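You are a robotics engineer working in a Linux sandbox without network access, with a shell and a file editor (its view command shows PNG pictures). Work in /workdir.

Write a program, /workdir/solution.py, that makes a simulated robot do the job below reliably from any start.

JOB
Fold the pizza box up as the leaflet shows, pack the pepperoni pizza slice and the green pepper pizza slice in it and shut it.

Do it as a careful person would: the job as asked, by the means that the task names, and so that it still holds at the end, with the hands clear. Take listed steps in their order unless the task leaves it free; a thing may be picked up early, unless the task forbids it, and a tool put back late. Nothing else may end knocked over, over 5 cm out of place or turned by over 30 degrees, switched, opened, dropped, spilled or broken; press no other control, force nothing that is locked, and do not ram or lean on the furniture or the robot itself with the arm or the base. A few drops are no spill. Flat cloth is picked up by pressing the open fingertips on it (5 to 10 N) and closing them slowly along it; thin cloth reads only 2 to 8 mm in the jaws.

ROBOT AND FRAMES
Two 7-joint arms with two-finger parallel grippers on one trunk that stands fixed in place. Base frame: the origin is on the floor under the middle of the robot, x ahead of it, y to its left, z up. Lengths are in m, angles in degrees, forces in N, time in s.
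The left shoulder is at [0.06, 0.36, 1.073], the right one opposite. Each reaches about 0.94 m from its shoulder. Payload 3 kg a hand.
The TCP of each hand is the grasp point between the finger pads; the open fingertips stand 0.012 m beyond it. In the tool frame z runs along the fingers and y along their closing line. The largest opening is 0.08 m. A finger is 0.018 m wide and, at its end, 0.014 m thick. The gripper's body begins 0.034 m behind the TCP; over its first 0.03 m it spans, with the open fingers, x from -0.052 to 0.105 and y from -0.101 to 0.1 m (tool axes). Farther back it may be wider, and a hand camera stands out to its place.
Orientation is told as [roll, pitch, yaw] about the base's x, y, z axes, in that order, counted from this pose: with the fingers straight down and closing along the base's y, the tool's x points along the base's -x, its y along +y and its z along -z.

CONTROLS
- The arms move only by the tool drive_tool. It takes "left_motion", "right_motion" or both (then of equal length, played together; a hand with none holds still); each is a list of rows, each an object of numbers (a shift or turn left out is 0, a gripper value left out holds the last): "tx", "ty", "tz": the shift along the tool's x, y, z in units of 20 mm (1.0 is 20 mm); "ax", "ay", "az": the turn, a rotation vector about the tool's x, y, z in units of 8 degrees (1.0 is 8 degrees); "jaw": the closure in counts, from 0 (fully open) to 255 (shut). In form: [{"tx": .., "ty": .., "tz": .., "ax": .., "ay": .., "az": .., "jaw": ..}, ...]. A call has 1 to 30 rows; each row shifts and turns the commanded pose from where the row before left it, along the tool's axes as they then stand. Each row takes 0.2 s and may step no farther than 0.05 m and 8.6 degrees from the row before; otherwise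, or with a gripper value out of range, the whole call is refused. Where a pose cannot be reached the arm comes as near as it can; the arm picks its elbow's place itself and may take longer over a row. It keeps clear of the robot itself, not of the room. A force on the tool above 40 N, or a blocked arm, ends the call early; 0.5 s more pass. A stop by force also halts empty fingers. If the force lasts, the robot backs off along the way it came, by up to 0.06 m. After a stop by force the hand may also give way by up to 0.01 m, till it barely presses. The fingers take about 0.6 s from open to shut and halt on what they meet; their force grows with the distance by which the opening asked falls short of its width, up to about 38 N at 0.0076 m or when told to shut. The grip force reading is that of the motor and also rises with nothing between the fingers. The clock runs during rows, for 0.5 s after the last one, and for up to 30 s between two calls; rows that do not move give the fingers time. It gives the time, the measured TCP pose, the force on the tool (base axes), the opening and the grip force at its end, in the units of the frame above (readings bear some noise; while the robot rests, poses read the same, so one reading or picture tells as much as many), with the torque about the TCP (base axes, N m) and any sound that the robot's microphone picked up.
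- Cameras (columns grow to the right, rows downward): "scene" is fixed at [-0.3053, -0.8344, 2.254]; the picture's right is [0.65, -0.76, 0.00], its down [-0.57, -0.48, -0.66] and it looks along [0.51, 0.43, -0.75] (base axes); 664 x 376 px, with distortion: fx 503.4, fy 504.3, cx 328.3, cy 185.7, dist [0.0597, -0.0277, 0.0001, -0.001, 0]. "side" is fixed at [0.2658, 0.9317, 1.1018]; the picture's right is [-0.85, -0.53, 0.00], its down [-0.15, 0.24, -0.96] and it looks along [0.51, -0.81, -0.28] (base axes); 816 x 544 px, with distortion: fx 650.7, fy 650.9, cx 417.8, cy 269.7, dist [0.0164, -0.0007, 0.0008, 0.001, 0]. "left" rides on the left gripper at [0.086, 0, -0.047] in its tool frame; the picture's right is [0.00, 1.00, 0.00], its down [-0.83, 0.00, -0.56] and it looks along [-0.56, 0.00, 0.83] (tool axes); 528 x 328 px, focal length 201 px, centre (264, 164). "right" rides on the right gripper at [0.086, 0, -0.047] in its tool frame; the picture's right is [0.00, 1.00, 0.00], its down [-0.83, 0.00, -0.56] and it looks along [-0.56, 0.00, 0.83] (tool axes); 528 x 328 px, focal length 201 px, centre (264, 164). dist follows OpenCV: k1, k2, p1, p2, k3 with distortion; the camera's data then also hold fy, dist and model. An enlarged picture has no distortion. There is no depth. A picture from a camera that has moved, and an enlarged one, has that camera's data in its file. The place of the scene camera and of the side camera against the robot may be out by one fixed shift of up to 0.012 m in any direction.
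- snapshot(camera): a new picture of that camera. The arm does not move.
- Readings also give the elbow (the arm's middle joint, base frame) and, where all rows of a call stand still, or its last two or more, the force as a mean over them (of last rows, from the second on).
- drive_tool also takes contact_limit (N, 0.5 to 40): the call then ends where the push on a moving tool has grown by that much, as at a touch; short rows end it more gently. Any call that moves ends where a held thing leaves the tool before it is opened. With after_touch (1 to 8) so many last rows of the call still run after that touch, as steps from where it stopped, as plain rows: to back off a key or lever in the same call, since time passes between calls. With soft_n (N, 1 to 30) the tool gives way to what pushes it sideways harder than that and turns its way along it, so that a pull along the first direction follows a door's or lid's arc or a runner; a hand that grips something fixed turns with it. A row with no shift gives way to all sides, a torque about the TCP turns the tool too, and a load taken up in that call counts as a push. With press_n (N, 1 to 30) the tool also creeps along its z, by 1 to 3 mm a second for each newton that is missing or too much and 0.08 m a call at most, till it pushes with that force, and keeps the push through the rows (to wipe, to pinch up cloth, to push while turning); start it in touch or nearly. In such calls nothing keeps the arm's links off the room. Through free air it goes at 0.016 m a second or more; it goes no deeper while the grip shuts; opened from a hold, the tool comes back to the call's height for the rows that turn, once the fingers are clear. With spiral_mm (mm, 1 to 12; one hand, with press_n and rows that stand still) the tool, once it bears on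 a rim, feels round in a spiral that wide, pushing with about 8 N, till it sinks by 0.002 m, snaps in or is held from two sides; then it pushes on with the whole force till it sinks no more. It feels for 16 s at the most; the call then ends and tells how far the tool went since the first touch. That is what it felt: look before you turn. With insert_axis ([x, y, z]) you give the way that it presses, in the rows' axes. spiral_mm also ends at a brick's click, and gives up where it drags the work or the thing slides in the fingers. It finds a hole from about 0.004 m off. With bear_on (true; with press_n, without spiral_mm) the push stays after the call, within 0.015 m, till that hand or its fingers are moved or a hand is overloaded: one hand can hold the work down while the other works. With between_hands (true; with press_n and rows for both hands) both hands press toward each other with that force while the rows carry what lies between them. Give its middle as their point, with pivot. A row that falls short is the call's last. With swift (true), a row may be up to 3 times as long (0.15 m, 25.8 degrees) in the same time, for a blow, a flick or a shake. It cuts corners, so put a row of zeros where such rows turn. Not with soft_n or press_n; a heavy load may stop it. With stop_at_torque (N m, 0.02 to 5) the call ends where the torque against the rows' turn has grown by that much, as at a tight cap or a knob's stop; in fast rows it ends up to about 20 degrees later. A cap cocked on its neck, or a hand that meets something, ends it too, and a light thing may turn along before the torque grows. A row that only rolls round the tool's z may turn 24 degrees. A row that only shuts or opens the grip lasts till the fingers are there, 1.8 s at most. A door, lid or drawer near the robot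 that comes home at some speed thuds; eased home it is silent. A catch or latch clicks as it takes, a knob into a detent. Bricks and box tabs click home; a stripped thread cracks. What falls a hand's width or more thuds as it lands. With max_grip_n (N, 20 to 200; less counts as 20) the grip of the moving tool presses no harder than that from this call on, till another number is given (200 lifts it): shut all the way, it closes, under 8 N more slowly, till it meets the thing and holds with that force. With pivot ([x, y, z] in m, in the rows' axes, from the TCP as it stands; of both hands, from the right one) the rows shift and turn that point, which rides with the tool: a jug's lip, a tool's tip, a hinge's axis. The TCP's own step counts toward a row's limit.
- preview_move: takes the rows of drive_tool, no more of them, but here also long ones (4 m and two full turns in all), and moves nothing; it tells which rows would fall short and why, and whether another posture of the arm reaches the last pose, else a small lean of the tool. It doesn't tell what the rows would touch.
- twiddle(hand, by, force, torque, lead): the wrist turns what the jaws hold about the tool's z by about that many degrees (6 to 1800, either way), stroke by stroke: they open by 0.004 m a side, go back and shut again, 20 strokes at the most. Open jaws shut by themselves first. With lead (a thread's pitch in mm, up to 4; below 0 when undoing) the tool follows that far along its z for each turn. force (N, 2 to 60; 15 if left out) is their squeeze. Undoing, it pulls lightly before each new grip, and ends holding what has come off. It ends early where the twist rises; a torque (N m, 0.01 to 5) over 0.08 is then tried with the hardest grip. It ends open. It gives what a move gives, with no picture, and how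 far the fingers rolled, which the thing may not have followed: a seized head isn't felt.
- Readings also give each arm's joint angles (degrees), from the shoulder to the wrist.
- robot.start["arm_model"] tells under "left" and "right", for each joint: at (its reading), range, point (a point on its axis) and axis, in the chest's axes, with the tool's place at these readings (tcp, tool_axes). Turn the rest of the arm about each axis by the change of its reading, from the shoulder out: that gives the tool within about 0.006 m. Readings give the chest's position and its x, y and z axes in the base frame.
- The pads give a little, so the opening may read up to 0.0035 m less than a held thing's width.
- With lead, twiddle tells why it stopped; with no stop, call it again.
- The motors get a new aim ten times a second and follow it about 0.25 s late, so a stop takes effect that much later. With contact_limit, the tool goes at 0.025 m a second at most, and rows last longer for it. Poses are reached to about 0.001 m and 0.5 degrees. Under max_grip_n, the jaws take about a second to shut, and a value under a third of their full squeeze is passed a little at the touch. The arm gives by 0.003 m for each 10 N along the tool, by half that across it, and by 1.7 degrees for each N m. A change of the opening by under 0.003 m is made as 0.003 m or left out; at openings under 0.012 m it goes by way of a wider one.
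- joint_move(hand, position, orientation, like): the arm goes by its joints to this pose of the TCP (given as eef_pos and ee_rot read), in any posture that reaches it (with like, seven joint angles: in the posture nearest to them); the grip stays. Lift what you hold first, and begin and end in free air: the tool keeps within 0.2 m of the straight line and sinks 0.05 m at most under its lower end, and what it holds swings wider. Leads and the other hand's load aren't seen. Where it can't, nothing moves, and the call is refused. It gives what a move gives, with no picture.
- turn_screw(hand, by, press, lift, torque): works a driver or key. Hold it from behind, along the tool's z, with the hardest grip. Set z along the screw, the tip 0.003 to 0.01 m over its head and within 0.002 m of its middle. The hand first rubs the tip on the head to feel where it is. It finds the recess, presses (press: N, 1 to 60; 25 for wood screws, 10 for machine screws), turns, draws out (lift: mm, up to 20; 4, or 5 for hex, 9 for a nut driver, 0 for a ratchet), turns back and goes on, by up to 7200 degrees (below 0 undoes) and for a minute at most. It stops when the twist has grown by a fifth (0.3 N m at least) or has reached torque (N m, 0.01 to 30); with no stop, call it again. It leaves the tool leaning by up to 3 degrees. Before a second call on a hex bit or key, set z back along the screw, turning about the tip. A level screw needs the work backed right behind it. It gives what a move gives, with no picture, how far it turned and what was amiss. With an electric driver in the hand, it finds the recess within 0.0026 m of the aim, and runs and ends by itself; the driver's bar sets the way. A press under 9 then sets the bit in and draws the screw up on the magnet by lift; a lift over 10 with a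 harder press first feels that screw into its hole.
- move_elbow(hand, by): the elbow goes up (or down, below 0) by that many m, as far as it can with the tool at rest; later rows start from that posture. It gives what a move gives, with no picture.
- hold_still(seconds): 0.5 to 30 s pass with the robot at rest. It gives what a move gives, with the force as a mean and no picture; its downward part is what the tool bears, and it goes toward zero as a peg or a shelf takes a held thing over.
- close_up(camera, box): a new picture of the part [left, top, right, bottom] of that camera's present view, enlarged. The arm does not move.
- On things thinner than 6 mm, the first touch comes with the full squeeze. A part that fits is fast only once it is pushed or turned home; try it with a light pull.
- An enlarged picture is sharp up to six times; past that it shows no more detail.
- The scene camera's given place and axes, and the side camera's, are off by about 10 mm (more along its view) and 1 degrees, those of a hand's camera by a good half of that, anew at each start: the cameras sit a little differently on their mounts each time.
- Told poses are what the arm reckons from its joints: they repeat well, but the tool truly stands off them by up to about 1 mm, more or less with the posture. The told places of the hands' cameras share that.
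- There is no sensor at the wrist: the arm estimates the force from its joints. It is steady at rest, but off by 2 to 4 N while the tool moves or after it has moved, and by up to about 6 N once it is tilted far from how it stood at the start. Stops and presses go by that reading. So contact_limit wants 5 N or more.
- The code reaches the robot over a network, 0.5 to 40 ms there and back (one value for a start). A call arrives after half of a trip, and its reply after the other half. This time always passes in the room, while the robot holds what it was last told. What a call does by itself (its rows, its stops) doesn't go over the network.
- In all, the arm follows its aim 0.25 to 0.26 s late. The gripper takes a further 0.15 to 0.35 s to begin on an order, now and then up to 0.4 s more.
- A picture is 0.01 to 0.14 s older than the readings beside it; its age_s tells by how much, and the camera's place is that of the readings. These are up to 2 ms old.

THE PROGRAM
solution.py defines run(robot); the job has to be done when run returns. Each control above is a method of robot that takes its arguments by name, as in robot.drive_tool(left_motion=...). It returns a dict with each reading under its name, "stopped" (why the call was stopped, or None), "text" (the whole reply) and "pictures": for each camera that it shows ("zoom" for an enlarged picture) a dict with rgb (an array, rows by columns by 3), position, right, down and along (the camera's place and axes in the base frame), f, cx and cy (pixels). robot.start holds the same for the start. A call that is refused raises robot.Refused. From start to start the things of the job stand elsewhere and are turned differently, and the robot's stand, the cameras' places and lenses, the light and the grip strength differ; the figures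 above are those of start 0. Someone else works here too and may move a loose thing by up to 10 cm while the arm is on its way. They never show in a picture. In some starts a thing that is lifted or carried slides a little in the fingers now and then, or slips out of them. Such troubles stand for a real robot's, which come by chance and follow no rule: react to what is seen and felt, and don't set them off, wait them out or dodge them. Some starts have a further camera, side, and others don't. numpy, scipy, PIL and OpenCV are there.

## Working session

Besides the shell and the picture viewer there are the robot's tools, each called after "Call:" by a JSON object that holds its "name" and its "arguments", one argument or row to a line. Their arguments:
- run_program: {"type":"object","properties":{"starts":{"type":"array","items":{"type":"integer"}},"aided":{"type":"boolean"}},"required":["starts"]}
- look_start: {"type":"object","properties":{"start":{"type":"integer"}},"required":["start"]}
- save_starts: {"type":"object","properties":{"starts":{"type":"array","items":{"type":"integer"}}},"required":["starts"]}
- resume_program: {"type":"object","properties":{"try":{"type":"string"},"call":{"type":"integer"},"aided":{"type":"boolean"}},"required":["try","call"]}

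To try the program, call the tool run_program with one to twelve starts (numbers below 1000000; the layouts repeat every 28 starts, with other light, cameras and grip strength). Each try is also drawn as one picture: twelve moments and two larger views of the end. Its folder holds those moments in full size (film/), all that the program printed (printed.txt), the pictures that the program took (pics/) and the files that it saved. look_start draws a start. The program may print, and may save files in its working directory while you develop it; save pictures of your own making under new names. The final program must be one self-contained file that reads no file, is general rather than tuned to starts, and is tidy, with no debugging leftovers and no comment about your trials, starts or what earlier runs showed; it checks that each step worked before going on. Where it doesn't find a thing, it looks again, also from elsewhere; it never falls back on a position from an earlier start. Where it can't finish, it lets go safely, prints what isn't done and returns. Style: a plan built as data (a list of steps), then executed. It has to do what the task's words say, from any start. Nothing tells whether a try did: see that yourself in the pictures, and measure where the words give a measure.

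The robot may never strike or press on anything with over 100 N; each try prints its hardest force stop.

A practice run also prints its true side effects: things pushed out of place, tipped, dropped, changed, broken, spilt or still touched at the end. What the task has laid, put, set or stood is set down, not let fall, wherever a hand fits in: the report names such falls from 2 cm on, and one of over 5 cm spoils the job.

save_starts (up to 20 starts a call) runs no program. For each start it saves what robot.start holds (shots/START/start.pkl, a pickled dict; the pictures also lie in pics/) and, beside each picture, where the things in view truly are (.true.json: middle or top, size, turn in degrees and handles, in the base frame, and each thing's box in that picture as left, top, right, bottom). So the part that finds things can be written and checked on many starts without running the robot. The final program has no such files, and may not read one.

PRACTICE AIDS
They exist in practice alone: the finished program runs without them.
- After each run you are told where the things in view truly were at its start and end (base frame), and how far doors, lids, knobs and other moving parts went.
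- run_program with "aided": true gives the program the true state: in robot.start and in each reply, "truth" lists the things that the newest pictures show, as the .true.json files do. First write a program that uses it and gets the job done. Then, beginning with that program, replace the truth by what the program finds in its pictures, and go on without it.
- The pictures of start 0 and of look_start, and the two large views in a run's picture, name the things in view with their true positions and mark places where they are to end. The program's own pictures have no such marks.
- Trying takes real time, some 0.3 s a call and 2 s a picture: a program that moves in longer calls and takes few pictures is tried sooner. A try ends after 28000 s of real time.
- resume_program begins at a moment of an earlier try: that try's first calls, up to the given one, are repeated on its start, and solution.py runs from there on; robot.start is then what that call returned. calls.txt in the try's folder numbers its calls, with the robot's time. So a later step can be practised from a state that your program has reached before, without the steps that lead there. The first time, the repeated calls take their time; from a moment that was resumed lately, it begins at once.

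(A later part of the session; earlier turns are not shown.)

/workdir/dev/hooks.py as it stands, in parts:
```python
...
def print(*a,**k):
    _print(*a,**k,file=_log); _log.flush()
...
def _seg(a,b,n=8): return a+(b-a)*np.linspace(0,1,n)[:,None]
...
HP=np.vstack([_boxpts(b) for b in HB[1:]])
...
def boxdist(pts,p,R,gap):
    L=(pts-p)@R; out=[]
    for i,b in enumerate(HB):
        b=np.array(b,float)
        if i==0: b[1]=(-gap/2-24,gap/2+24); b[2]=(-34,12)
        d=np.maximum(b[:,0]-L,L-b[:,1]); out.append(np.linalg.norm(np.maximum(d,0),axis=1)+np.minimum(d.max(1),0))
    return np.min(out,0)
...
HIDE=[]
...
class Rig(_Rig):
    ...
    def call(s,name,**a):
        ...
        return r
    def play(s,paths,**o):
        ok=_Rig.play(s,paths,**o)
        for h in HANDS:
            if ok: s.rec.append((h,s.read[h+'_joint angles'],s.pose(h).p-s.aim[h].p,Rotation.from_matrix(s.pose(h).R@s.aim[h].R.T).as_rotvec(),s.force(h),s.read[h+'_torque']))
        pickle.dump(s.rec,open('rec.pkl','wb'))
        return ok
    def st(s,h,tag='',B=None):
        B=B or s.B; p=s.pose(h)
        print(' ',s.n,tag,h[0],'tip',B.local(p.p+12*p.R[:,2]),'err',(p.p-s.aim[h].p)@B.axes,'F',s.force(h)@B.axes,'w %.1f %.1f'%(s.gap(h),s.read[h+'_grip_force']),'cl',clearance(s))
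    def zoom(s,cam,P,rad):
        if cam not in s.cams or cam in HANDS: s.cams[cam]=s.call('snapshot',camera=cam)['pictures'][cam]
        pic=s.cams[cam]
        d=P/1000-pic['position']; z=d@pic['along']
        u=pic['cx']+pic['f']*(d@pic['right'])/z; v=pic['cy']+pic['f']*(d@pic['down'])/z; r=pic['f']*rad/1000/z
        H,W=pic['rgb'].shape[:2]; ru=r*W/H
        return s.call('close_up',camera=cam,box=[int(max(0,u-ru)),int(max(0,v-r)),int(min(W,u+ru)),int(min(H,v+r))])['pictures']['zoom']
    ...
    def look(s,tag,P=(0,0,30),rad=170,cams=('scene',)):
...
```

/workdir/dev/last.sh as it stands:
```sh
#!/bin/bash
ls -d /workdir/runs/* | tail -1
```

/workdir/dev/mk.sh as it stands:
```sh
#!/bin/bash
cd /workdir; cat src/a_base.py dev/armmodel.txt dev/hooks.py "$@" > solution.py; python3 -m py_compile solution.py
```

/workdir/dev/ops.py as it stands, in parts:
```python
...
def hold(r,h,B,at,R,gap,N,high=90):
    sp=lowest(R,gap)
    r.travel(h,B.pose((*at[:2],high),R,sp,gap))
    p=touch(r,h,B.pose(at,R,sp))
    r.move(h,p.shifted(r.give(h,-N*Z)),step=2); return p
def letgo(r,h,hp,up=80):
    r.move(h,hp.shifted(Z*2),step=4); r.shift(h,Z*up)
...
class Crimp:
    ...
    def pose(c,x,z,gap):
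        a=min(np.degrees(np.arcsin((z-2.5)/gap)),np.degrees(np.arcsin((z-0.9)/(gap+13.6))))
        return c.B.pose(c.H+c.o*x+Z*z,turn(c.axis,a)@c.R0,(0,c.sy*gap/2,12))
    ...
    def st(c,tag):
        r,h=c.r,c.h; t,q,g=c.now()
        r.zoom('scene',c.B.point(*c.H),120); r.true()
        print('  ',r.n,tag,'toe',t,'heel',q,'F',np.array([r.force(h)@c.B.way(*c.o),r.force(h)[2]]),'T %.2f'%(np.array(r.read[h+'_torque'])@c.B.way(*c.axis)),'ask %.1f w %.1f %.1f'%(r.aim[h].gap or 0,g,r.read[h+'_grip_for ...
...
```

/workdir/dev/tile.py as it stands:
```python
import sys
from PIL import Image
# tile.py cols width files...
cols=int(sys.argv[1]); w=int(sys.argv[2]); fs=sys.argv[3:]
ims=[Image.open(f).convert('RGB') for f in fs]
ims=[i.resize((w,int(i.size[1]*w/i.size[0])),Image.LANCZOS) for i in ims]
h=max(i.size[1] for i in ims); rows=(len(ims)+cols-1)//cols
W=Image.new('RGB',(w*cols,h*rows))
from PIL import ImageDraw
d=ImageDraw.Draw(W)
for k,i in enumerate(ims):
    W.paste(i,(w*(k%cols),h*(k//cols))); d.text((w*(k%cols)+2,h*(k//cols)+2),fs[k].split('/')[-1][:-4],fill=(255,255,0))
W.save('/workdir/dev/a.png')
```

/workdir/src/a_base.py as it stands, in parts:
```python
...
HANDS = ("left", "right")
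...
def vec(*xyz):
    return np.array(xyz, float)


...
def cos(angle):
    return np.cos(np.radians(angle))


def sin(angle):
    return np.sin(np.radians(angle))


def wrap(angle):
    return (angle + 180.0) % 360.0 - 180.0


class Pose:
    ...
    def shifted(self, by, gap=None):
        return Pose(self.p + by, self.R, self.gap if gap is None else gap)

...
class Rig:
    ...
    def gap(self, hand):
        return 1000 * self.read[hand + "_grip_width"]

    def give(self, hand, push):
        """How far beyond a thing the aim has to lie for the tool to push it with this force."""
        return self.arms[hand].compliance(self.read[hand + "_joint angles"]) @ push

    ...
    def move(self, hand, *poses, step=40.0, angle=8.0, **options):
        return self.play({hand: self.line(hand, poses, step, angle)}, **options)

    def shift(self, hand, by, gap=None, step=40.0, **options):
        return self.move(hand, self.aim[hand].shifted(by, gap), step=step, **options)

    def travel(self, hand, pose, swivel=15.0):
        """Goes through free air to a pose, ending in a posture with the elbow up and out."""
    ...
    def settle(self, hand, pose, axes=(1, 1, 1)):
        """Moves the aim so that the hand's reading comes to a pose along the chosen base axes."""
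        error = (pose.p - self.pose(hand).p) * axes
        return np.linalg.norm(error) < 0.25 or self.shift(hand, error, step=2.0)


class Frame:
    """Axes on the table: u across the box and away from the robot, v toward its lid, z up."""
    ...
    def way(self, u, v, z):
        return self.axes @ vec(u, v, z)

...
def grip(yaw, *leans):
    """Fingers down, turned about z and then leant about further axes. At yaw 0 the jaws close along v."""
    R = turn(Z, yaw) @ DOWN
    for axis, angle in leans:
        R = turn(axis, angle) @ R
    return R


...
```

Call:
{"name": "resume_program", "arguments": {
  "try": "runs/041_start1",
  "call": 216,
  "aided": true
}}

```text
start 1: the program ran to its end; ended at 516 s after 159 calls; force stops 0; side effects: pizza box is still touched; picture: runs/045_start1/film.png
truly, at the start (base frame, m): pizza box middle [0.642, 0.087, 0.741], turned -3.0 degrees; pepperoni pizza slice middle [0.618, -0.292, 0.761], turned -115.0 degrees; pizza box inside top [0.642, 0.088, 0.743], turned -3.0 degrees; green pepper pizza slice middle [0.759, -0.367, 0.761], turned -120.0 degrees; pizza box left back ear middle [0.532, 0.212, 0.741], turned to 0.0 degrees (shut 90.0, open 0.0); pizza box back wall middle [0.648, 0.207, 0.741], turned to -0.0 degrees (shut 90.0, open 0.0); pizza box left side middle [0.526, 0.092, 0.741], turned to 0.0 degrees (shut 90.0, open 0.0); pizza box left lid wing middle [0.548, 0.331, 0.741], turned to 0.0 degrees (shut 90.0, open 0.0); pizza box lid middle [0.653, 0.323, 0.741], turned to 0.0 degrees (shut 90.0, open 0.0); pizza box right back ear middle [0.763, 0.201, 0.741], turned to 0.0 degrees (shut 90.0, open 0.0); pizza box right side middle [0.757, 0.081, 0.741], turned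 to 0.0 degrees (shut 90.0, open 0.0); pizza box left front ear middle [0.521, -0.03, 0.741], turned to -0.0 degrees (shut 90.0, open 0.0); serving board middle [0.688, -0.329, 0.746], turned -118.0 degrees; pizza box front wall middle [0.636, -0.034, 0.741], turned to -0.0 degrees (shut 90.0, open 0.0); pizza box wall top middle [0.635, -0.061, 0.741], turned to -0.0 degrees (shut 90.0, open 0.0); pizza box right lid wing middle [0.759, 0.321, 0.741], turned to 0.0 degrees (shut 90.0, open 0.0)
truly, at the end (base frame, m): pizza box middle [0.64, 0.086, 0.741], turned -3.0 degrees; pepperoni pizza slice middle [0.618, -0.292, 0.761], turned -115.0 degrees; pizza box inside top [0.64, 0.088, 0.743], turned -3.0 degrees; green pepper pizza slice middle [0.759, -0.367, 0.761], turned -120.0 degrees; pizza box back wall middle [0.646, 0.207, 0.741], turned to 0.1 degrees (shut 90.0, open 0.0); pizza box right back ear middle [0.71, 0.178, 0.766], turned to 85.5 degrees (shut 90.0, open 0.0); pizza box left back ear middle [0.58, 0.185, 0.766], turned to 84.7 degrees (shut 90.0, open 0.0); pizza box lid flap middle [0.656, 0.411, 0.761], turned to 97.5 degrees (shut 90.0, open 0.0); pizza box right side middle [0.732, 0.081, 0.766], turned to 88.7 degrees (shut 90.0, open 0.0); pizza box left side middle [0.548, 0.091, 0.766], turned to 89.7 degrees (shut 90.0, open 0.0); pizza box inner wall middle [0.635, -0.004, 0.767], turned to 99.0 degrees (shut 90.0, open 0.0); pizza box lid middle [0.652, 0.322, 0.742], turned to -0.1 degrees (shut 90.0, open 0.0); pizza box wall top middle [0.635, -0.007, 0.79], turned to 80.0 degrees (shut 90.0, open 0.0); pizza box front wall middle [0.635, -0.011, 0.766], turned to 89.5 degrees (shut 90.0, open 0.0); pizza box right lid wing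 middle [0.739, 0.321, 0.76], turned to 90.0 degrees (shut 90.0, open 0.0); pizza box left lid wing middle [0.561, 0.33, 0.76], turned to 77.7 degrees (shut 90.0, open 0.0)
truly, parts that move: pizza box left back ear turns from 90 (shut) to 0 (open) degrees: 0 at the start, 0 to 84.9 on the way, 84.7 at the end; pizza box back wall turns from 90 (shut) to 0 (open) degrees: -0 at the start, -0 to 0.3 on the way, 0.1 at the end; pizza box left side turns from 90 (shut) to 0 (open) degrees: 0 at the start, 0 to 90 on the way, 89.7 at the end; pizza box left lid wing turns from 90 (shut) to 0 (open) degrees: 0 at the start, 0 to 132.1 on the way, 77.7 at the end; pizza box lid turns from 90 (shut) to 0 (open) degrees: 0 at the start, -0.3 to 0 on the way, -0.1 at the end; pizza box right back ear turns from 90 (shut) to 0 (open) degrees: 0 at the start, 0 to 85.7 on the way, 85.5 at the end; pizza box right side turns from 90 (shut) to 0 (open) degrees: 0 at the start, 0 to 88.7 on the way, 88.7 at the end; pizza box left front ear turns from 90 (shut) to 0 (open) degrees: -0 at the start, -0 to -0 on the way, -0 at the end
```

```bash
cd /workdir; d=$(dev/last.sh); cat $d/log.txt | cut -c1-120; python3 dev/tile.py 4 400 $d/v*.png
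```

```text
LOOK 2 s [639.6  86.2] -2.6 t 0 0.741 
  8  r tip [-0.  76.6  6.7] err [ 4.2  1.6 15.3] F [ 0.   1.5 22.8] w 8.2 0.0 cl (224, 202)
   16 seat toe [40.2  0.4] heel [-39.8   2.6] F [ 0.9 12.6] T 0.19 ask 0.0 w 80.0 0.0 0.0 [0.2 0.2]
   18 grab toe [39.6  0.3] heel [-39.2   2.5] F [ 3.4 15.5] T 0.17 ask 76.4 w 78.8 5.1 0.0 [0.2 0.2]
   20 t2 toe [39.3  0.4] heel [-38.6   2.4] F [ 5.6 22.6] T -0.18 ask 72.4 w 78.0 12.5 0.1 [0.2 0.2]
   22 t3 toe [39.3  0.3] heel [-38.6   2.3] F [ 4. 22.] T -0.34 ask 71.9 w 78.0 12.1 0.1 [0.2 0.2]
   24 t6 toe [39.1  1.4] heel [-38.5   2.4] F [ 4.9 22.1] T -0.87 ask 71.8 w 77.6 12.1 1.7 [0.2 0.2]
   26 t12 toe [38.7  5.5] heel [-38.4   2.4] F [ 6.3 22.7] T -0.96 ask 71.2 w 77.2 12.7 7.8 [0.2 0.2]
   28 t17 toe [38.   8.4] heel [-38.6   2.5] F [ 7.6 25.1] T -1.12 ask 70.6 w 76.8 20.9 12.0 [0.2 0.2]
   30 t22 toe [37.5 11.5] heel [-38.4   2.6] F [ 7.8 22. ] T -1.09 ask 70.1 w 76.4 12.3 16.6 [0.2 0.2]
   32 t27 toe [36.4 14.8] heel [-38.4   3.3] F [ 8.8 25.6] T -1.01 ask 69.0 w 75.7 20.1 21.0 [0.2 0.2]
   34 t32 toe [35.1 17.9] heel [-38.3   3.4] F [11.1 27.5] T -0.82 ask 68.0 w 74.9 17.7 26.0 [0.2 0.2]
   36 t37 toe [33.2 21.3] heel [-38.5   4.1] F [ 9.3 24.3] T -0.57 ask 66.8 w 73.7 15.2 31.5 [0.2 0.2]
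   38 t42 toe [31.4 24. ] heel [-38.4   4.3] F [11.5 26.8] T -0.66 ask 65.4 w 72.5 13.1 36.6 [0.2 0.2]
   40 t47 toe [28.2 28.1] heel [-38.    5.7] F [10.4 25.6] T -0.43 ask 63.8 w 69.8 12.1 43.5 [0.2 0.2]
   42 t52 toe [19.5 27.4] heel [-36.3   6.3] F [-1.2 20.2] T -0.52 ask 61.4 w 59.7 0.1 20.1 [0.2 0.2]
   44 t57 toe [15.  27.6] heel [-36.1   6.1] F [-3.6 18. ] T -0.75 ask 56.2 w 55.4 0.0 20.1 [0.2 0.2]
LOOK 49 mid [639.8  86.2] -2.6 t 0 0.741 Llidwing=20
   52 over toe [-20.8  22.1] heel [-100.8   21.5] F [1.9 7. ] T 0.28 ask 0.0 w 80.0 0.0 131.6 [0.6 0.2]
LOOK 54 over [640.4  86.4] -3.3 t 0 0.741 Llidwing=132
LOOK 57 rest [640.4  86.4] -3.3 t 0 0.741 Llidwing=78
   65 seat toe [39.9 -0.1] heel [-40.1   2.1] F [ 2.4 13.8] T -0.69 ask 0.0 w 80.0 0.2 0.1 [0. 0.]
   67 grab toe [39.4 -0.2] heel [-40.1   2.2] F [ 5.8 12.6] T -0.53 ask 76.7 w 79.6 5.2 0.2 [0. 0.]
   69 t2 toe [39.4  0.6] heel [-40.2   2. ] F [ 9.4 20.4] T -0.97 ask 73.4 w 79.6 12.5 1.4 [0. 0.]
   71 t3 toe [39.4  1.7] heel [-40.2   2.3] F [12.  21.2] T -1.09 ask 73.4 w 79.6 12.2 2.6 [0. 0.]
   73 t6 toe [39.2  3.7] heel [-40.    2.3] F [11.5 21.7] T -1.21 ask 73.3 w 79.2 12.2 5.4 [0. 0.]
   75 t12 toe [38.7  7.2] heel [-40.    2.2] F [11.6 22.9] T -1.29 ask 72.6 w 78.8 12.7 10.9 [-0.2 -0. ]
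   77 t17 toe [37.8 10.6] heel [-40.2   2.3] F [12.6 23.4] T -1.35 ask 72.1 w 78.4 12.3 15.9 [-0.2 -0. ]
   79 t22 toe [36.7 14.4] heel [-40.1   2.9] F [13.1 24.2] T -1.17 ask 71.7 w 77.6 12.1 21.1 [-0.2 -0. ]
   81 t27 toe [35.1 17.6] heel [-40.4   3.2] F [12.8 24.6] T -1.12 ask 70.7 w 76.8 11.6 26.1 [-0.2 -0. ]
   83 t32 toe [33.3 20.5] heel [-40.4   3.3] F [12.4 25. ] T -0.94 ask 69.9 w 75.7 12.4 31.5 [-0.4 -0. ]
   85 t37 toe [31.8 23.7] heel [-40.1   4.3] F [ 9.5 24.5] T -0.73 ask 68.8 w 74.5 10.3 36.3 [-0.4 -0. ]
   87 t42 toe [29.  26.9] heel [-40.1   5. ] F [ 9.3 25. ] T -0.61 ask 66.7 w 72.5 12.0 42.4 [-0.4 -0.2]
   89 t47 toe [26.6 29.1] heel [-39.1   5.5] F [ 8.5 23.7] T -0.46 ask 65.3 w 69.8 8.7 46.7 [-0.4 -0.2]
   91 t52 toe [17.6 26.4] heel [-36.9   5.1] F [ 3.4 22.9] T -0.64 ask 61.8 w 58.5 0.1 20.6 [-0.4 -0. ]
   93 t57 toe [12.7 27.3] heel [-36.9   5.6] F [-2.  22.1] T -0.67 ask 56.5 w 54.2 0.1 20.6 [-0.4 -0. ]
LOOK 98 mid [640.   86.4] -3.5 t 0 0.741 Llidwing=78 Rlidwing=21
   101 over toe [-25.6  15.5] heel [-105.6   14.5] F [-0.4  7.1] T 0.27 ask 0.0 w 80.0 0.0 149.5 [-0.4 -0. ]
LOOK 103 over [639.6  86.4] -2.7 t 0 0.741 Llidwing=78 Rlidwing=152
LOOK 106 rest [639.6  86.4] -2.7 t 0 0.741 Llidwing=78 Rlidwing=90
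   114 seat toe [41.9  0.2] heel [-38.1   2.4] F [ 0.5 14.1] T -0.20 ask 0.0 w 80.0 0.1 0.2 [0.2 0. ]
   116 grab toe [39.6  0.1] heel [-38.    2.3] F [ 0.7 13.8] T -0.26 ask 76.4 w 77.6 1.6 0.2 [0.2 0. ]
   118 t2 toe [39.   0.2] heel [-37.8   2.2] F [ 2.9 21. ] T -0.66 ask 73.0 w 76.8 8.5 0.2 [0.2 0. ]
   120 t3 toe [39.   0.3] heel [-37.7   2.1] F [ 3.1 23.3] T -0.84 ask 72.0 w 76.8 8.1 0.4 [0.2 0. ]
   122 t6 toe [38.9  2.9] heel [-37.5   2.3] F [ 3.4 22.7] T -0.93 ask 71.0 w 76.4 12.3 4.1 [0.2 0. ]
   124 t12 toe [38.7  6.2] heel [-37.6   2.2] F [ 2.9 22.7] T -1.20 ask 70.7 w 76.4 11.2 9.2 [0.2 0. ]
   126 t17 toe [38.   9.6] heel [-37.6   2.3] F [ 2.6 22.6] T -1.32 ask 70.3 w 76.0 10.2 14.1 [0.2 0. ]
   128 t22 toe [37.2 12.4] heel [-37.4   2.8] F [ 3.9 23.5] T -1.22 ask 69.5 w 75.3 9.7 18.1 [0.2 0. ]
   130 t27 toe [35.7 16.6] heel [-37.2   3.1] F [ 4.8 24. ] T -0.94 ask 68.0 w 74.1 12.3 24.7 [0.2 0. ]
   132 t32 toe [34.  19.6] heel [-36.7   3.6] F [ 5.  23.9] T -0.94 ask 67.1 w 72.5 12.3 29.3 [0.2 0. ]
   134 t37 toe [32.7 22.4] heel [-35.4   3.8] F [ 4.7 26. ] T -0.77 ask 65.8 w 70.6 9.8 34.2 [0.2 0. ]
   136 t42 toe [30.4 25.6] heel [-34.2   4.8] F [ 5.5 24.1] T -0.62 ask 62.9 w 67.9 10.4 39.6 [0.2 0. ]
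   138 t47 toe [27.6 28.4] heel [-33.    5.7] F [ 5.3 24.2] T -0.54 ask 59.8 w 64.7 10.9 45.0 [0.2 0. ]
   140 t52 toe [25.1 30.9] heel [-30.5   6.4] F [ 7.8 28. ] T -0.45 ask 56.7 w 60.8 8.3 50.4 [0.2 0. ]
   142 t57 toe [21.8 33.1] heel [-28.6   7.4] F [ 5.6 26.1] T -0.11 ask 51.9 w 56.6 10.8 56.2 [0.2 0. ]
LOOK 147 mid [639.8  86.4] -2.9 t 0 0.741 Llidwing=78 lidflap=28 Rlidwing=90
CLEAR 149 (98, 5)
   150 over toe [-26.5  10.9] heel [-106.5   10.7] F [3.9 2.4] T 0.22 ask 0.0 w 80.0 1.1 162.0 [ 0.  -0.2]
LOOK 152 over [639.8  86.2] -3.0 t 0 0.741 Llidwing=78 lidflap=164 Rlidwing=90
LOOK 155 rest [639.8  86.2] -3.0 t 0 0.741 Llidwing=78 lidflap=98 Rlidwing=90
LOOK 159 end [639.8  86.2] -3.0 t 0 0.741 Llidwing=78 lidflap=98 Rlidwing=90
```

```bash
cd /workdir; cat >> dev/ops.py <<'EOF'
def raise_lid(r,B,K,N=5,top=93):
    R=grip(-90,(U,-12)); sp=vec(-9,0,12); L=232.7
    P=lambda v,z: B.pose((0,v,z),R,sp)
    r.move(K,P(96.5+L+6,60).shifted(0*Z,50),P(96.5+L+4,2),step=15); r.settle(K,P(96.5+L+4,1.2))
    def at(t,n):
        low=np.clip((t-8)*0.5,0,16); d=B.way(0,cos(t),sin(t))
        return P(96.5+L*cos(t)+1.5*sin(t)-low*0.21*(t<78),1.2+L*sin(t)-low).shifted(r.give(K,-n*d))
    r.move(K,at(0,N),step=1.5); r.st(K,'push')
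    for a,b in((0,12),(12,30),(30,60),(60,top)):
        r.play({K:[at(t,N*np.clip((50-t)/25,0,1)) for t in np.linspace(a,b,13)[1:]]}); r.st(K,b); r.look('lid',(0,120,90),220)
def lid_pose(B,psi,R,sp,rad=168,back=0):
    d=vec(0,-sin(psi),cos(psi)); n=vec(0,cos(psi),sin(psi))
    return B.pose(vec(0,96.5,49.7)+rad*d+(1.5+back)*n,R,sp)
EOF
cat > dev/e18.py <<'EOF'
HIDE[:]=["front ear","front wall","inner","top"]
def run(robot):
    r=Rig(robot); r.B=Frame((640,86,740),-3); B=r.look('s'); K,F='left','right'
    letgo(r,F,r.pose(F),30)
    hp=hold(r,F,B,(0,-10,3),grip(180,(U,15)),10,15,40); r.st(F)
    raise_lid(r,r.B,K); r.call('hold_still',seconds=8); r.look('held',(0,120,90),220,('side',))
    letgo(r,F,hp,80); R=grip(-90,(U,25))
    r.travel(F,B.pose((0,-125,90),R,(9,0,12),70)); r.move(F,B.pose((0,-99,12),R,(9,0,12)),step=15)
    R=grip(-90,(U,-12)); sp=vec(-9,0,12)
    for a,b in((3,30),(30,45),(45,55),(55,65),(65,72),(72,78),(78,84),(84,91)):
        r.move(K,*[lid_pose(B,p,R,sp) for p in np.linspace(a,b,6)],step=8); r.st(K,b); r.look('c%d'%b,(0,30,60),170,('side',))
    r.call('hold_still',seconds=10); r.look('held',(0,30,60),170,('side','scene'))
    for k in range(3):
        r.shift(K,Z*12,step=3); r.look('free',(0,30,60),170,('side',))
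    r.shift(K,Z*100); r.call('hold_still',seconds=5);r.look('free',(0,30,60),170,('side','scene'))
EOF
dev/mk.sh dev/ops.py dev/e18.py; tail -1 runs/045_start1/calls.txt
```

```text
375 516.0 s close_up
```

Call:
{"name": "resume_program", "arguments": {
  "try": "runs/045_start1",
  "call": 375,
  "aided": true
}}

```text
start 1: the program ran to its end; ended at 599 s after 55 calls; force stops 1, the hardest at 46 N; side effects: none; picture: runs/046_start1/film.png
truly, at the start (base frame, m): pizza box middle [0.642, 0.087, 0.741], turned -3.0 degrees; pepperoni pizza slice middle [0.618, -0.292, 0.761], turned -115.0 degrees; pizza box inside top [0.642, 0.088, 0.743], turned -3.0 degrees; green pepper pizza slice middle [0.759, -0.367, 0.761], turned -120.0 degrees; pizza box left back ear middle [0.532, 0.212, 0.741], turned to 0.0 degrees (shut 90.0, open 0.0); pizza box back wall middle [0.648, 0.207, 0.741], turned to -0.0 degrees (shut 90.0, open 0.0); pizza box left side middle [0.526, 0.092, 0.741], turned to 0.0 degrees (shut 90.0, open 0.0); pizza box left lid wing middle [0.548, 0.331, 0.741], turned to 0.0 degrees (shut 90.0, open 0.0); pizza box lid middle [0.653, 0.323, 0.741], turned to 0.0 degrees (shut 90.0, open 0.0); pizza box right back ear middle [0.763, 0.201, 0.741], turned to 0.0 degrees (shut 90.0, open 0.0); pizza box right side middle [0.757, 0.081, 0.741], turned to 0.0 degrees (shut 90.0, open 0.0); pizza box left front ear middle [0.521, -0.03, 0.741], turned to -0.0 degrees (shut 90.0, open 0.0); serving board middle [0.688, -0.329, 0.746], turned -118.0 degrees; pizza box front wall middle [0.636, -0.034, 0.741], turned to -0.0 degrees (shut 90.0, open 0.0); pizza box wall top middle [0.635, -0.061, 0.741], turned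 to -0.0 degrees (shut 90.0, open 0.0); pizza box right lid wing middle [0.759, 0.321, 0.741], turned to 0.0 degrees (shut 90.0, open 0.0)
truly, at the end (base frame, m): pizza box middle [0.638, 0.086, 0.742], turned -3.0 degrees; pepperoni pizza slice middle [0.618, -0.292, 0.761], turned -115.0 degrees; pizza box inside top [0.638, 0.088, 0.743], turned -3.0 degrees; green pepper pizza slice middle [0.759, -0.367, 0.761], turned -120.0 degrees; pizza box front wall middle [0.633, -0.011, 0.766], turned to 89.4 degrees (shut 90.0, open 0.0); pizza box inner wall middle [0.633, -0.004, 0.765], turned to 84.4 degrees (shut 90.0, open 0.0); pizza box wall top middle [0.633, -0.007, 0.789], turned to 94.7 degrees (shut 90.0, open 0.0); pizza box right side middle [0.729, 0.081, 0.766], turned to 89.8 degrees (shut 90.0, open 0.0); pizza box left side middle [0.546, 0.091, 0.766], turned to 89.8 degrees (shut 90.0, open 0.0); pizza box right back ear middle [0.707, 0.178, 0.766], turned to 85.4 degrees (shut 90.0, open 0.0); pizza box left back ear middle [0.578, 0.185, 0.766], turned to 84.6 degrees (shut 90.0, open 0.0); pizza box back wall middle [0.644, 0.207, 0.742], turned to -0.1 degrees (shut 90.0, open 0.0); serving board middle [0.688, -0.329, 0.746], turned -118.0 degrees; pizza box lid middle [0.65, 0.322, 0.741], turned to 0.1 degrees (shut 90.0, open 0.0); pizza box right lid wing middle [0.737, 0.321, 0.76], turned to 89.9 degrees (shut 90.0, open 0.0); pizza box left lid wing middle [0.559, 0.33, 0.76], turned to 77.7 degrees (shut 90.0, open 0.0)
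truly, parts that move: pizza box left back ear turns from 90 (shut) to 0 (open) degrees: 0 at the start, 0 to 84.9 on the way, 84.6 at the end; pizza box back wall turns from 90 (shut) to 0 (open) degrees: -0 at the start, -1.2 to 0.3 on the way, -0.1 at the end; pizza box left side turns from 90 (shut) to 0 (open) degrees: 0 at the start, 0 to 90 on the way, 89.8 at the end; pizza box left lid wing turns from 90 (shut) to 0 (open) degrees: 0 at the start, 0 to 132.1 on the way, 77.7 at the end; pizza box lid turns from 90 (shut) to 0 (open) degrees: 0 at the start, -0.3 to 0.1 on the way, 0.1 at the end; pizza box right back ear turns from 90 (shut) to 0 (open) degrees: 0 at the start, 0 to 85.7 on the way, 85.4 at the end; pizza box right side turns from 90 (shut) to 0 (open) degrees: 0 at the start, 0 to 89.8 on the way, 89.8 at the end; pizza box left front ear turns from 90 (shut) to 0 (open) degrees: -0 at the start, -0 to -0 on the way, -0 at the end
```

```bash
cd /workdir; d=$(dev/last.sh); cat $d/log.txt | cut -c1-170; python3 dev/tile.py 5 320 $d/v*.png
```

```text
LOOK 2 s [639.8  86.2] -3.0 t 0 0.741 Lbear=85 Llidwing=78 Lside=90 lidflap=98 Rbear=86 Rlidwing=90 Rside=89
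  10  r tip [ 1.   7.3 23. ] err [ 3.4  1.5 12.3] F [ 0.3  3.9 17.7] w 10.1 0.1 cl (231, 177)
  13 push l tip [  1.1 338.9   1.7] err [1.1 4.  2.6] F [-0.7  7.2  7.9] w 49.9 0.3 cl (246, 198)
  14 12 l tip [  0.5 329.3  44.5] err [ 0.7 -0.4 -0.6] F [ 0.2 -0.3 -0.7] w 49.9 0.0 cl (238, 193)
LOOK 15 lid [637.6  83.6] -2.7 t 0 0.742 Lbear=85 Llidwing=78 Lside=90 lidflap=98 Rbear=86 Rlidwing=90 Rside=90
  16 30 l tip [  4.4 306.  103. ] err [ 1.1  0.2 -0.6] F [ 0.3 -0.3 -1.3] w 49.9 0.0 cl (226, 177)
LOOK 17 lid [637.4  83.6] -2.7 t 0 0.742 Lbear=85 Llidwing=78 Lside=90 lidflap=98 Rbear=86 Rlidwing=90 Rside=90
  18 60 l tip [  4.  222.3 184.3] err [ 0.6 -0.  -0.6] F [-0.9 -0.1 -0.9] w 49.9 0.2 cl (192, 128)
LOOK 19 lid [637.4  83.4] -2.7 t 0 0.742 Lbear=85 Llidwing=78 Lside=90 lidflap=98 Rbear=86 Rlidwing=90 Rside=90
  20 93 l tip [  3.7  97.5 215.4] err [ 0.9 -0.  -0.3] F [-0.1  0.2  0. ] w 49.9 0.1 cl (103, 46)
LOOK 21 lid [637.2  83.4] -2.9 t 0 0.742 Lbear=85 Llidwing=78 Lside=90 lidflap=98 Rbear=86 Rlidwing=90 Rside=90
LOOK 24 held [637.2  83.4] -2.9 t 0 0.742 Lbear=85 Llidwing=78 Lside=90 lidflap=98 Rbear=86 Rlidwing=90 Rside=90
CLEAR 26 (83, 4)
  30 30 l tip [  4.3  25.5 193.5] err [ 1.8 -0.1 -0.6] F [-0.2  1.1  0. ] w 49.9 0.2 cl (128, 71)
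LOOK 31 c30 [637.8  86.2] -3.0 t 0 0.742 Lbear=85 Llidwing=78 Lside=90 lidflap=97? Rbear=85 Rlidwing=90 Rside=90
  32 45 l tip [  3.8 -12.3 167.1] err [ 1.8  0.  -0.6] F [0.3 1.4 0.5] w 49.9 0.0 cl (88, 40)
LOOK 33 c45 [637.8  86.2] -3.0 t 0 0.742 Lbear=85 Llidwing=78 Lside=90 lidflap=97? Rbear=85 Rlidwing=90 Rside=90
  34 55 l tip [  3.9 -31.4 145.3] err [ 1.9 -0.1 -0.2] F [0.1 0.7 0.3] w 49.9 0.0 cl (65, 12)
LOOK 35 c55 [637.8  86.2] -3.0 t 0 0.742 Lbear=85 Llidwing=78 Lside=90 lidflap=97? Rbear=85 Rlidwing=90 Rside=90
CLEAR 36 (46, -5)
  36 65 l tip [  4.2 -45.9 119.5] err [ 2.2  0.3 -0.7] F [0.9 0.  0.5] w 49.9 0.1 cl (46, -5)
LOOK 37 c65 [637.8  86.2] -3.0 t 0 0.742 Lbear=85 Llidwing=78 Lside=90 lidflap=97? Rbear=85 Rlidwing=90 Rside=90
CLEAR 38 (31, -7)
  38 72 l tip [  3.8 -53.6 100.5] err [ 1.8  0.3 -0.7] F [ 0.  -0.7  0.1] w 49.9 0.1 cl (31, -7)
LOOK 39 c72 [637.8  86.2] -3.0 t 0 0.742 Lbear=85 Llidwing=78 Lside=90 lidflap=97? Rbear=85 Rlidwing=90 Rside=90
CLEAR 40 (20, -9)
  40 78 l tip [  3.2 -59.3  83.9] err [ 1.2 -0.7 -0.4] F [-0.4  0.9  0.3] w 49.9 0.0 cl (20, -9)
LOOK 41 c78 [637.8  86.2] -3.0 t 0 0.742 Lbear=85 Llidwing=78 Lside=90 lidflap=97? Rbear=85 Rlidwing=90 Rside=90
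CLEAR 42 (20, -9)
  42 84 l tip [  5.  -59.4  77.8] err [ 2.9  2.1 10.9] F [-8.5  9.6 23.9] w 49.9 0.0 cl (20, -9)
LOOK 43 c84 [637.8  86.2] -3.0 t 0 0.742 Lbear=85 Llidwing=78 Lside=90 lidflap=97? Rbear=85 Rlidwing=90 Rside=90
STOP 44 stopped in row 4 (left hand): the force on the tool passed its limit at 46 N (the readings are from after the stop) (hand on the other arm); the commanded pose is
CLEAR 44 (17, -10)
  44 91 l tip [  6.1 -60.3  77.3] err [0. 0. 0.] F [-1.5  0.5  2.1] w 49.9 0.1 cl (17, -10)
LOOK 45 c91 [637.8  86.2] -3.0 t 0 0.742 Lbear=85 Llidwing=78 Lside=90 lidflap=97? Rbear=85 Rlidwing=90 Rside=90
LOOK 48 held [637.8  86.2] -3.0 t 0 0.742 Lbear=85 Llidwing=78 Lside=90 lidflap=97? Rbear=85 Rlidwing=90 Rside=90
CLEAR 49 (24, -7)
LOOK 50 free [637.8  86.2] -3.0 t 0 0.742 Lbear=85 Llidwing=78 Lside=90 lidflap=97? Rbear=85 Rlidwing=90 Rside=90
CLEAR 51 (30, -9)
LOOK 52 free [637.8  86.2] -3.0 t 0 0.742 Lbear=85 Llidwing=78 Lside=90 lidflap=97? Rbear=85 Rlidwing=90 Rside=90
CLEAR 53 (35, -3)
LOOK 54 free [637.8  86.2] -3.0 t 0 0.742 Lbear=85 Llidwing=78 Lside=90 lidflap=97? Rbear=85 Rlidwing=90 Rside=90
SHORT 55 left hand out of reach, approached as far as the arm can: row 2 (row 2: the arm would meet the other arm; short by 0.019 m and 0.0 degrees)
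```

View /workdir/dev/a.png

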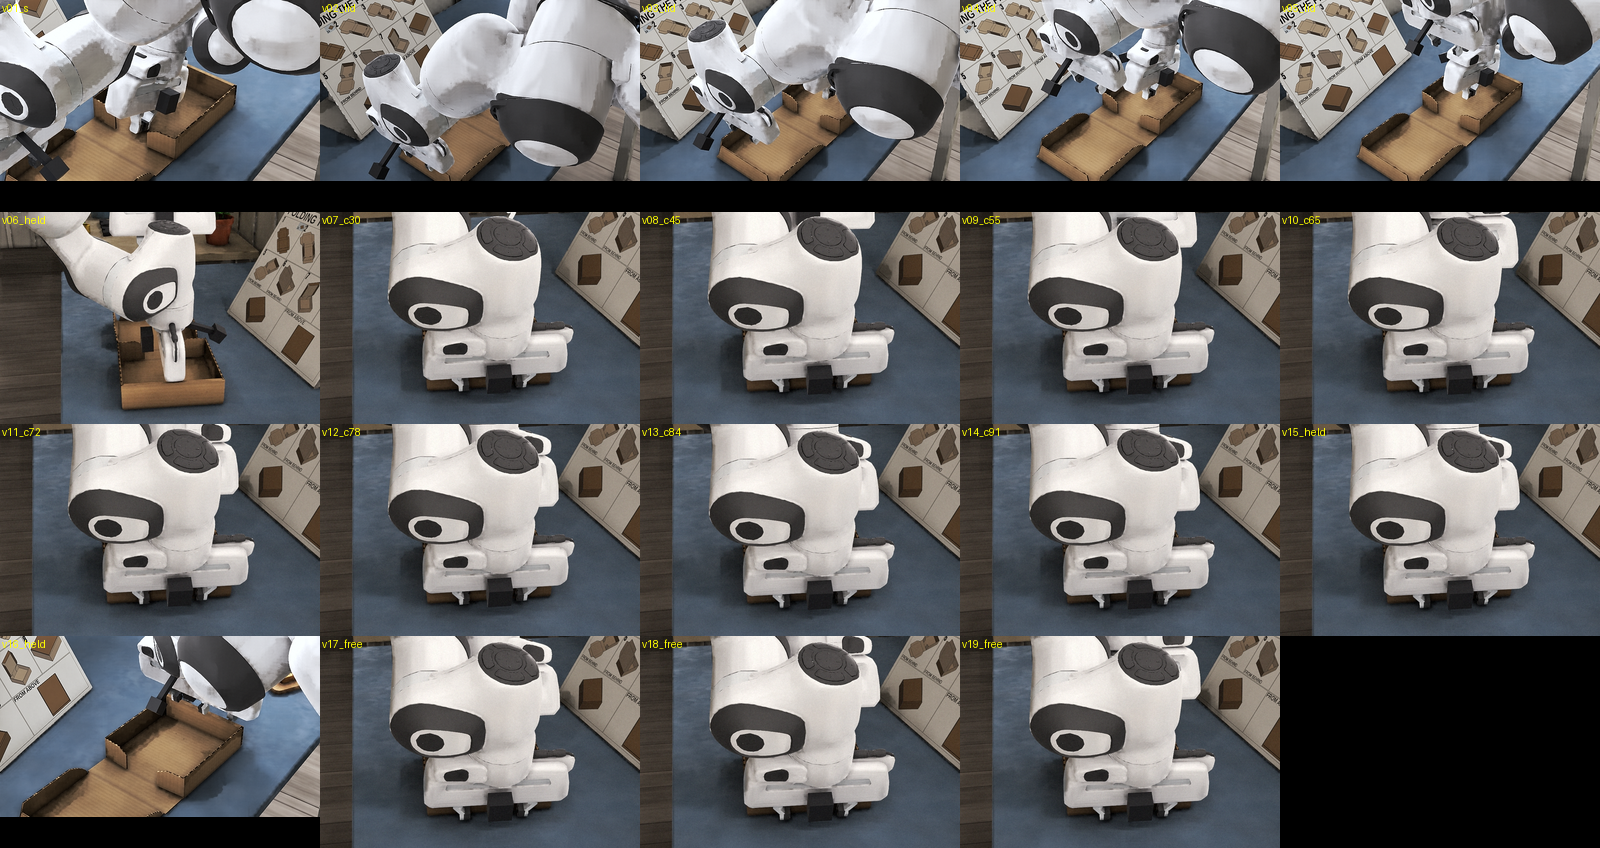

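```bash
cd /workdir; python3 dev/tile.py 3 528 shots/{2,5,9,22,25,27}/pics/000_right.png; grep -o '"name": "pepperoni[^}]*}' shots/25/pics/000_right.true.json
```

```text
"name": "pepperoni pizza slice", "centre": [0.754, -0.128, 0.761], "size": [0.054, 0.13, 0.018], "yaw": 89.0, "tilt": 0, "foot_top_z": [0.752, 0.77], "box": [272, 183, 302, 230]}
```

View /workdir/dev/a.png

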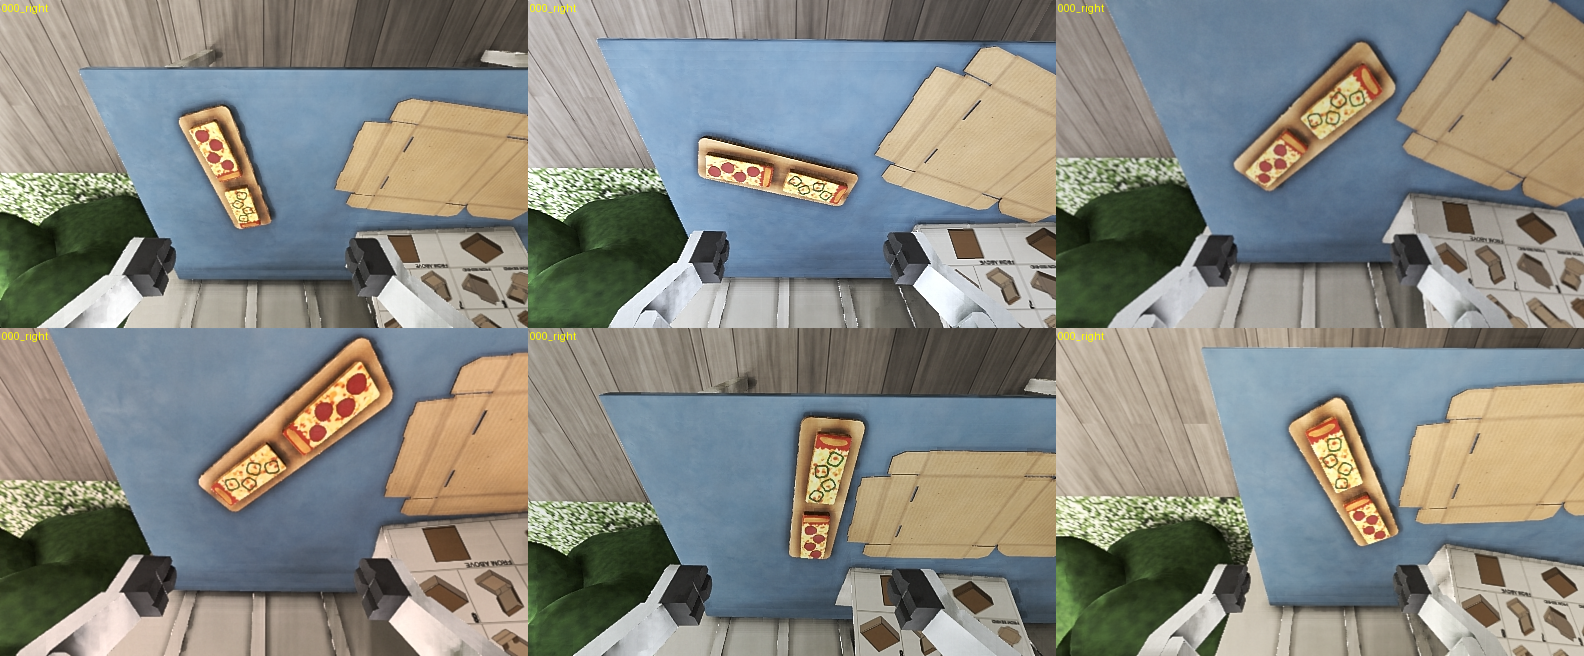

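```bash
cd /workdir; python3 - <<'EOF'
s=open('dev/hooks.py').read()
s=s.replace("""    def play(s,paths,**o):
        ok=""","""    def play(s,paths,**o):
        n=max(map(len,paths.values())); g={h:s.gap(h) for h in HANDS}; worst=1e9
        for i in range(n):
            P={h:(paths[h][min(i,len(paths[h])-1)] if h in paths else s.aim[h]) for h in HANDS}
            for h in HANDS: g[h]=g[h] if P[h].gap is None else P[h].gap
            if np.linalg.norm(P['left'].p-P['right'].p)<330: worst=min(worst,handclear(P,g))
        if worst<2: print('ABORT hands would meet',s.n,worst); raise SystemExit
        ok=""")
s=s.replace("HIDE=[]","""def handclear(P,g):
    out=1e9
    for h,o in(('left','right'),('right','left')):
        z=P[o].R[:,2]; p=P[o].p
        out=min(out,boxdist(HP@P[o].R.T+p,P[h].p,P[h].R,g[h]).min(),(boxdist(_seg(p-250*z,p-150*z,4),P[h].p,P[h].R,g[h])-[52,52,48,44]).min())
    return out
HIDE=[]""")
open('dev/hooks.py','w').write(s)
EOF
cat >> dev/ops.py <<'EOF'
def pack(r,B,F,name,v,ask):
    r.zoom('scene',1000*np.array(r.T[name]['centre']) if name in r.T else vec(700,-300,760),200); t=r.T[name]
    S=Frame((*(1000*np.array(t['centre'][:2])),752),t['yaw']); yaw=min((-90,90),key=lambda y:abs(wrap(S.yaw+y-40)))
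    R=grip(yaw); r.travel(F,S.pose((0,0,70),R,gap=76)); r.move(F,S.pose((0,0,4),R),step=15); r.settle(F,S.pose((0,0,4),R))
    for g in ask:
        r.shift(F,0*Z,g); r.call('hold_still',seconds=0.6); r.st(F,'ask %.1f'%g,S)
    r.shift(F,Z*30,step=5); r.zoom('scene',r.pose(F).p,100); print(r.T[name]); r.call('hold_still',seconds=0.6); r.st(F,'up',S)
    r.shift(F,Z*70)
    R=grip(0 if abs(wrap(S.yaw+yaw))<90 else 180)
    r.move(F,B.pose((0,v,100),R),step=25,angle=6); r.move(F,B.pose((0,v,14),R),step=12); r.move(F,B.pose((0,v,7.3),R),step=3); r.st(F,'down')
    r.shift(F,0*Z,60); r.shift(F,Z*90,step=20); r.look('packed'); print(r.T[name])
EOF
cat > dev/e18.py <<'EOF'
HIDE[:]=["front ear","front wall","inner","top"]
def run(robot):
    r=Rig(robot); r.B=Frame((640,86,740),-3); B=r.look('s'); K,F='left','right'
    letgo(r,F,r.pose(F),110)
    pack(r,r.B,F,'pepperoni pizza slice',-30,(64,60,56.5,53))
    pack(r,r.B,F,'green pepper pizza slice',45,(64,59,55,51))
    r.look('end',cams=('scene','side','right'))
EOF
dev/mk.sh dev/ops.py dev/e18.py
```

```text
(no output)
```

Call:
{"name": "resume_program", "arguments": {
  "try": "runs/045_start1",
  "call": 375,
  "aided": true
}}

```text
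start 1: the program ran to its end; ended at 581 s after 54 calls; force stops 2, the hardest at 44 N; side effects: none; picture: runs/047_start1/film.png
truly, at the start (base frame, m): pizza box middle [0.642, 0.087, 0.741], turned -3.0 degrees; pepperoni pizza slice middle [0.618, -0.292, 0.761], turned -115.0 degrees; pizza box inside top [0.642, 0.088, 0.743], turned -3.0 degrees; green pepper pizza slice middle [0.759, -0.367, 0.761], turned -120.0 degrees; pizza box left back ear middle [0.532, 0.212, 0.741], turned to 0.0 degrees (shut 90.0, open 0.0); pizza box back wall middle [0.648, 0.207, 0.741], turned to -0.0 degrees (shut 90.0, open 0.0); pizza box left side middle [0.526, 0.092, 0.741], turned to 0.0 degrees (shut 90.0, open 0.0); pizza box left lid wing middle [0.548, 0.331, 0.741], turned to 0.0 degrees (shut 90.0, open 0.0); pizza box lid middle [0.653, 0.323, 0.741], turned to 0.0 degrees (shut 90.0, open 0.0); pizza box right back ear middle [0.763, 0.201, 0.741], turned to 0.0 degrees (shut 90.0, open 0.0); pizza box right side middle [0.757, 0.081, 0.741], turned to 0.0 degrees (shut 90.0, open 0.0); pizza box left front ear middle [0.521, -0.03, 0.741], turned to -0.0 degrees (shut 90.0, open 0.0); serving board middle [0.688, -0.329, 0.746], turned -118.0 degrees; pizza box front wall middle [0.636, -0.034, 0.741], turned to -0.0 degrees (shut 90.0, open 0.0); pizza box wall top middle [0.635, -0.061, 0.741], turned to -0.0 degrees (shut 90.0, open 0.0); pizza box right lid wing middle [0.759, 0.321, 0.741], turned to 0.0 degrees (shut 90.0, open 0.0)
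truly, at the end (base frame, m): pizza box middle [0.594, 0.253, 0.741], turned 3.0 degrees; pepperoni pizza slice middle [0.598, 0.223, 0.752], turned -87.0 degrees; pizza box inside top [0.594, 0.255, 0.743], turned 3.0 degrees; green pepper pizza slice middle [0.661, 0.034, 0.749], turned -97.0 degrees; pizza box right lid wing middle [0.668, 0.497, 0.76], turned to 89.9 degrees (shut 90.0, open 0.0); pizza box wall top middle [0.599, 0.16, 0.79], turned to 88.1 degrees (shut 90.0, open 0.0); pizza box right back ear middle [0.654, 0.352, 0.766], turned to 85.4 degrees (shut 90.0, open 0.0); pizza box front wall middle [0.6, 0.156, 0.766], turned to 89.4 degrees (shut 90.0, open 0.0); pizza box lid middle [0.581, 0.489, 0.742], turned to -0.0 degrees (shut 90.0, open 0.0); pizza box inner wall middle [0.599, 0.164, 0.766], turned to 91.1 degrees (shut 90.0, open 0.0); pizza box back wall middle [0.587, 0.374, 0.742], turned to 0.0 degrees (shut 90.0, open 0.0); pizza box lid flap middle [0.576, 0.578, 0.761], turned to 97.3 degrees (shut 90.0, open 0.0); pizza box right side middle [0.686, 0.258, 0.766], turned to 89.2 degrees (shut 90.0, open 0.0); pizza box left back ear middle [0.524, 0.345, 0.766], turned to 84.6 degrees (shut 90.0, open 0.0); pizza box left lid wing middle [0.49, 0.487, 0.76], turned to 77.7 degrees (shut 90.0, open 0.0); pizza box left side middle [0.503, 0.248, 0.766], turned to 89.7 degrees (shut 90.0, open 0.0)
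truly, parts that move: pizza box left back ear turns from 90 (shut) to 0 (open) degrees: 0 at the start, 0 to 84.7 on the way, 84.6 at the end; pizza box back wall turns from 90 (shut) to 0 (open) degrees: -0 at the start, -0 to 0.1 on the way, 0 at the end; pizza box left side turns from 90 (shut) to 0 (open) degrees: 0 at the start, 0 to 89.7 on the way, 89.7 at the end; pizza box left lid wing turns from 90 (shut) to 0 (open) degrees: 0 at the start, 0 to 77.7 on the way, 77.7 at the end; pizza box lid turns from 90 (shut) to 0 (open) degrees: 0 at the start, -0.1 to 0 on the way, -0 at the end; pizza box right back ear turns from 90 (shut) to 0 (open) degrees: 0 at the start, 0 to 85.5 on the way, 85.4 at the end; pizza box right side turns from 90 (shut) to 0 (open) degrees: 0 at the start, 0 to 89.2 on the way, 89.2 at the end; pizza box left front ear turns from 90 (shut) to 0 (open) degrees: -0 at the start, -0 to -0 on the way, -0 at the end
```

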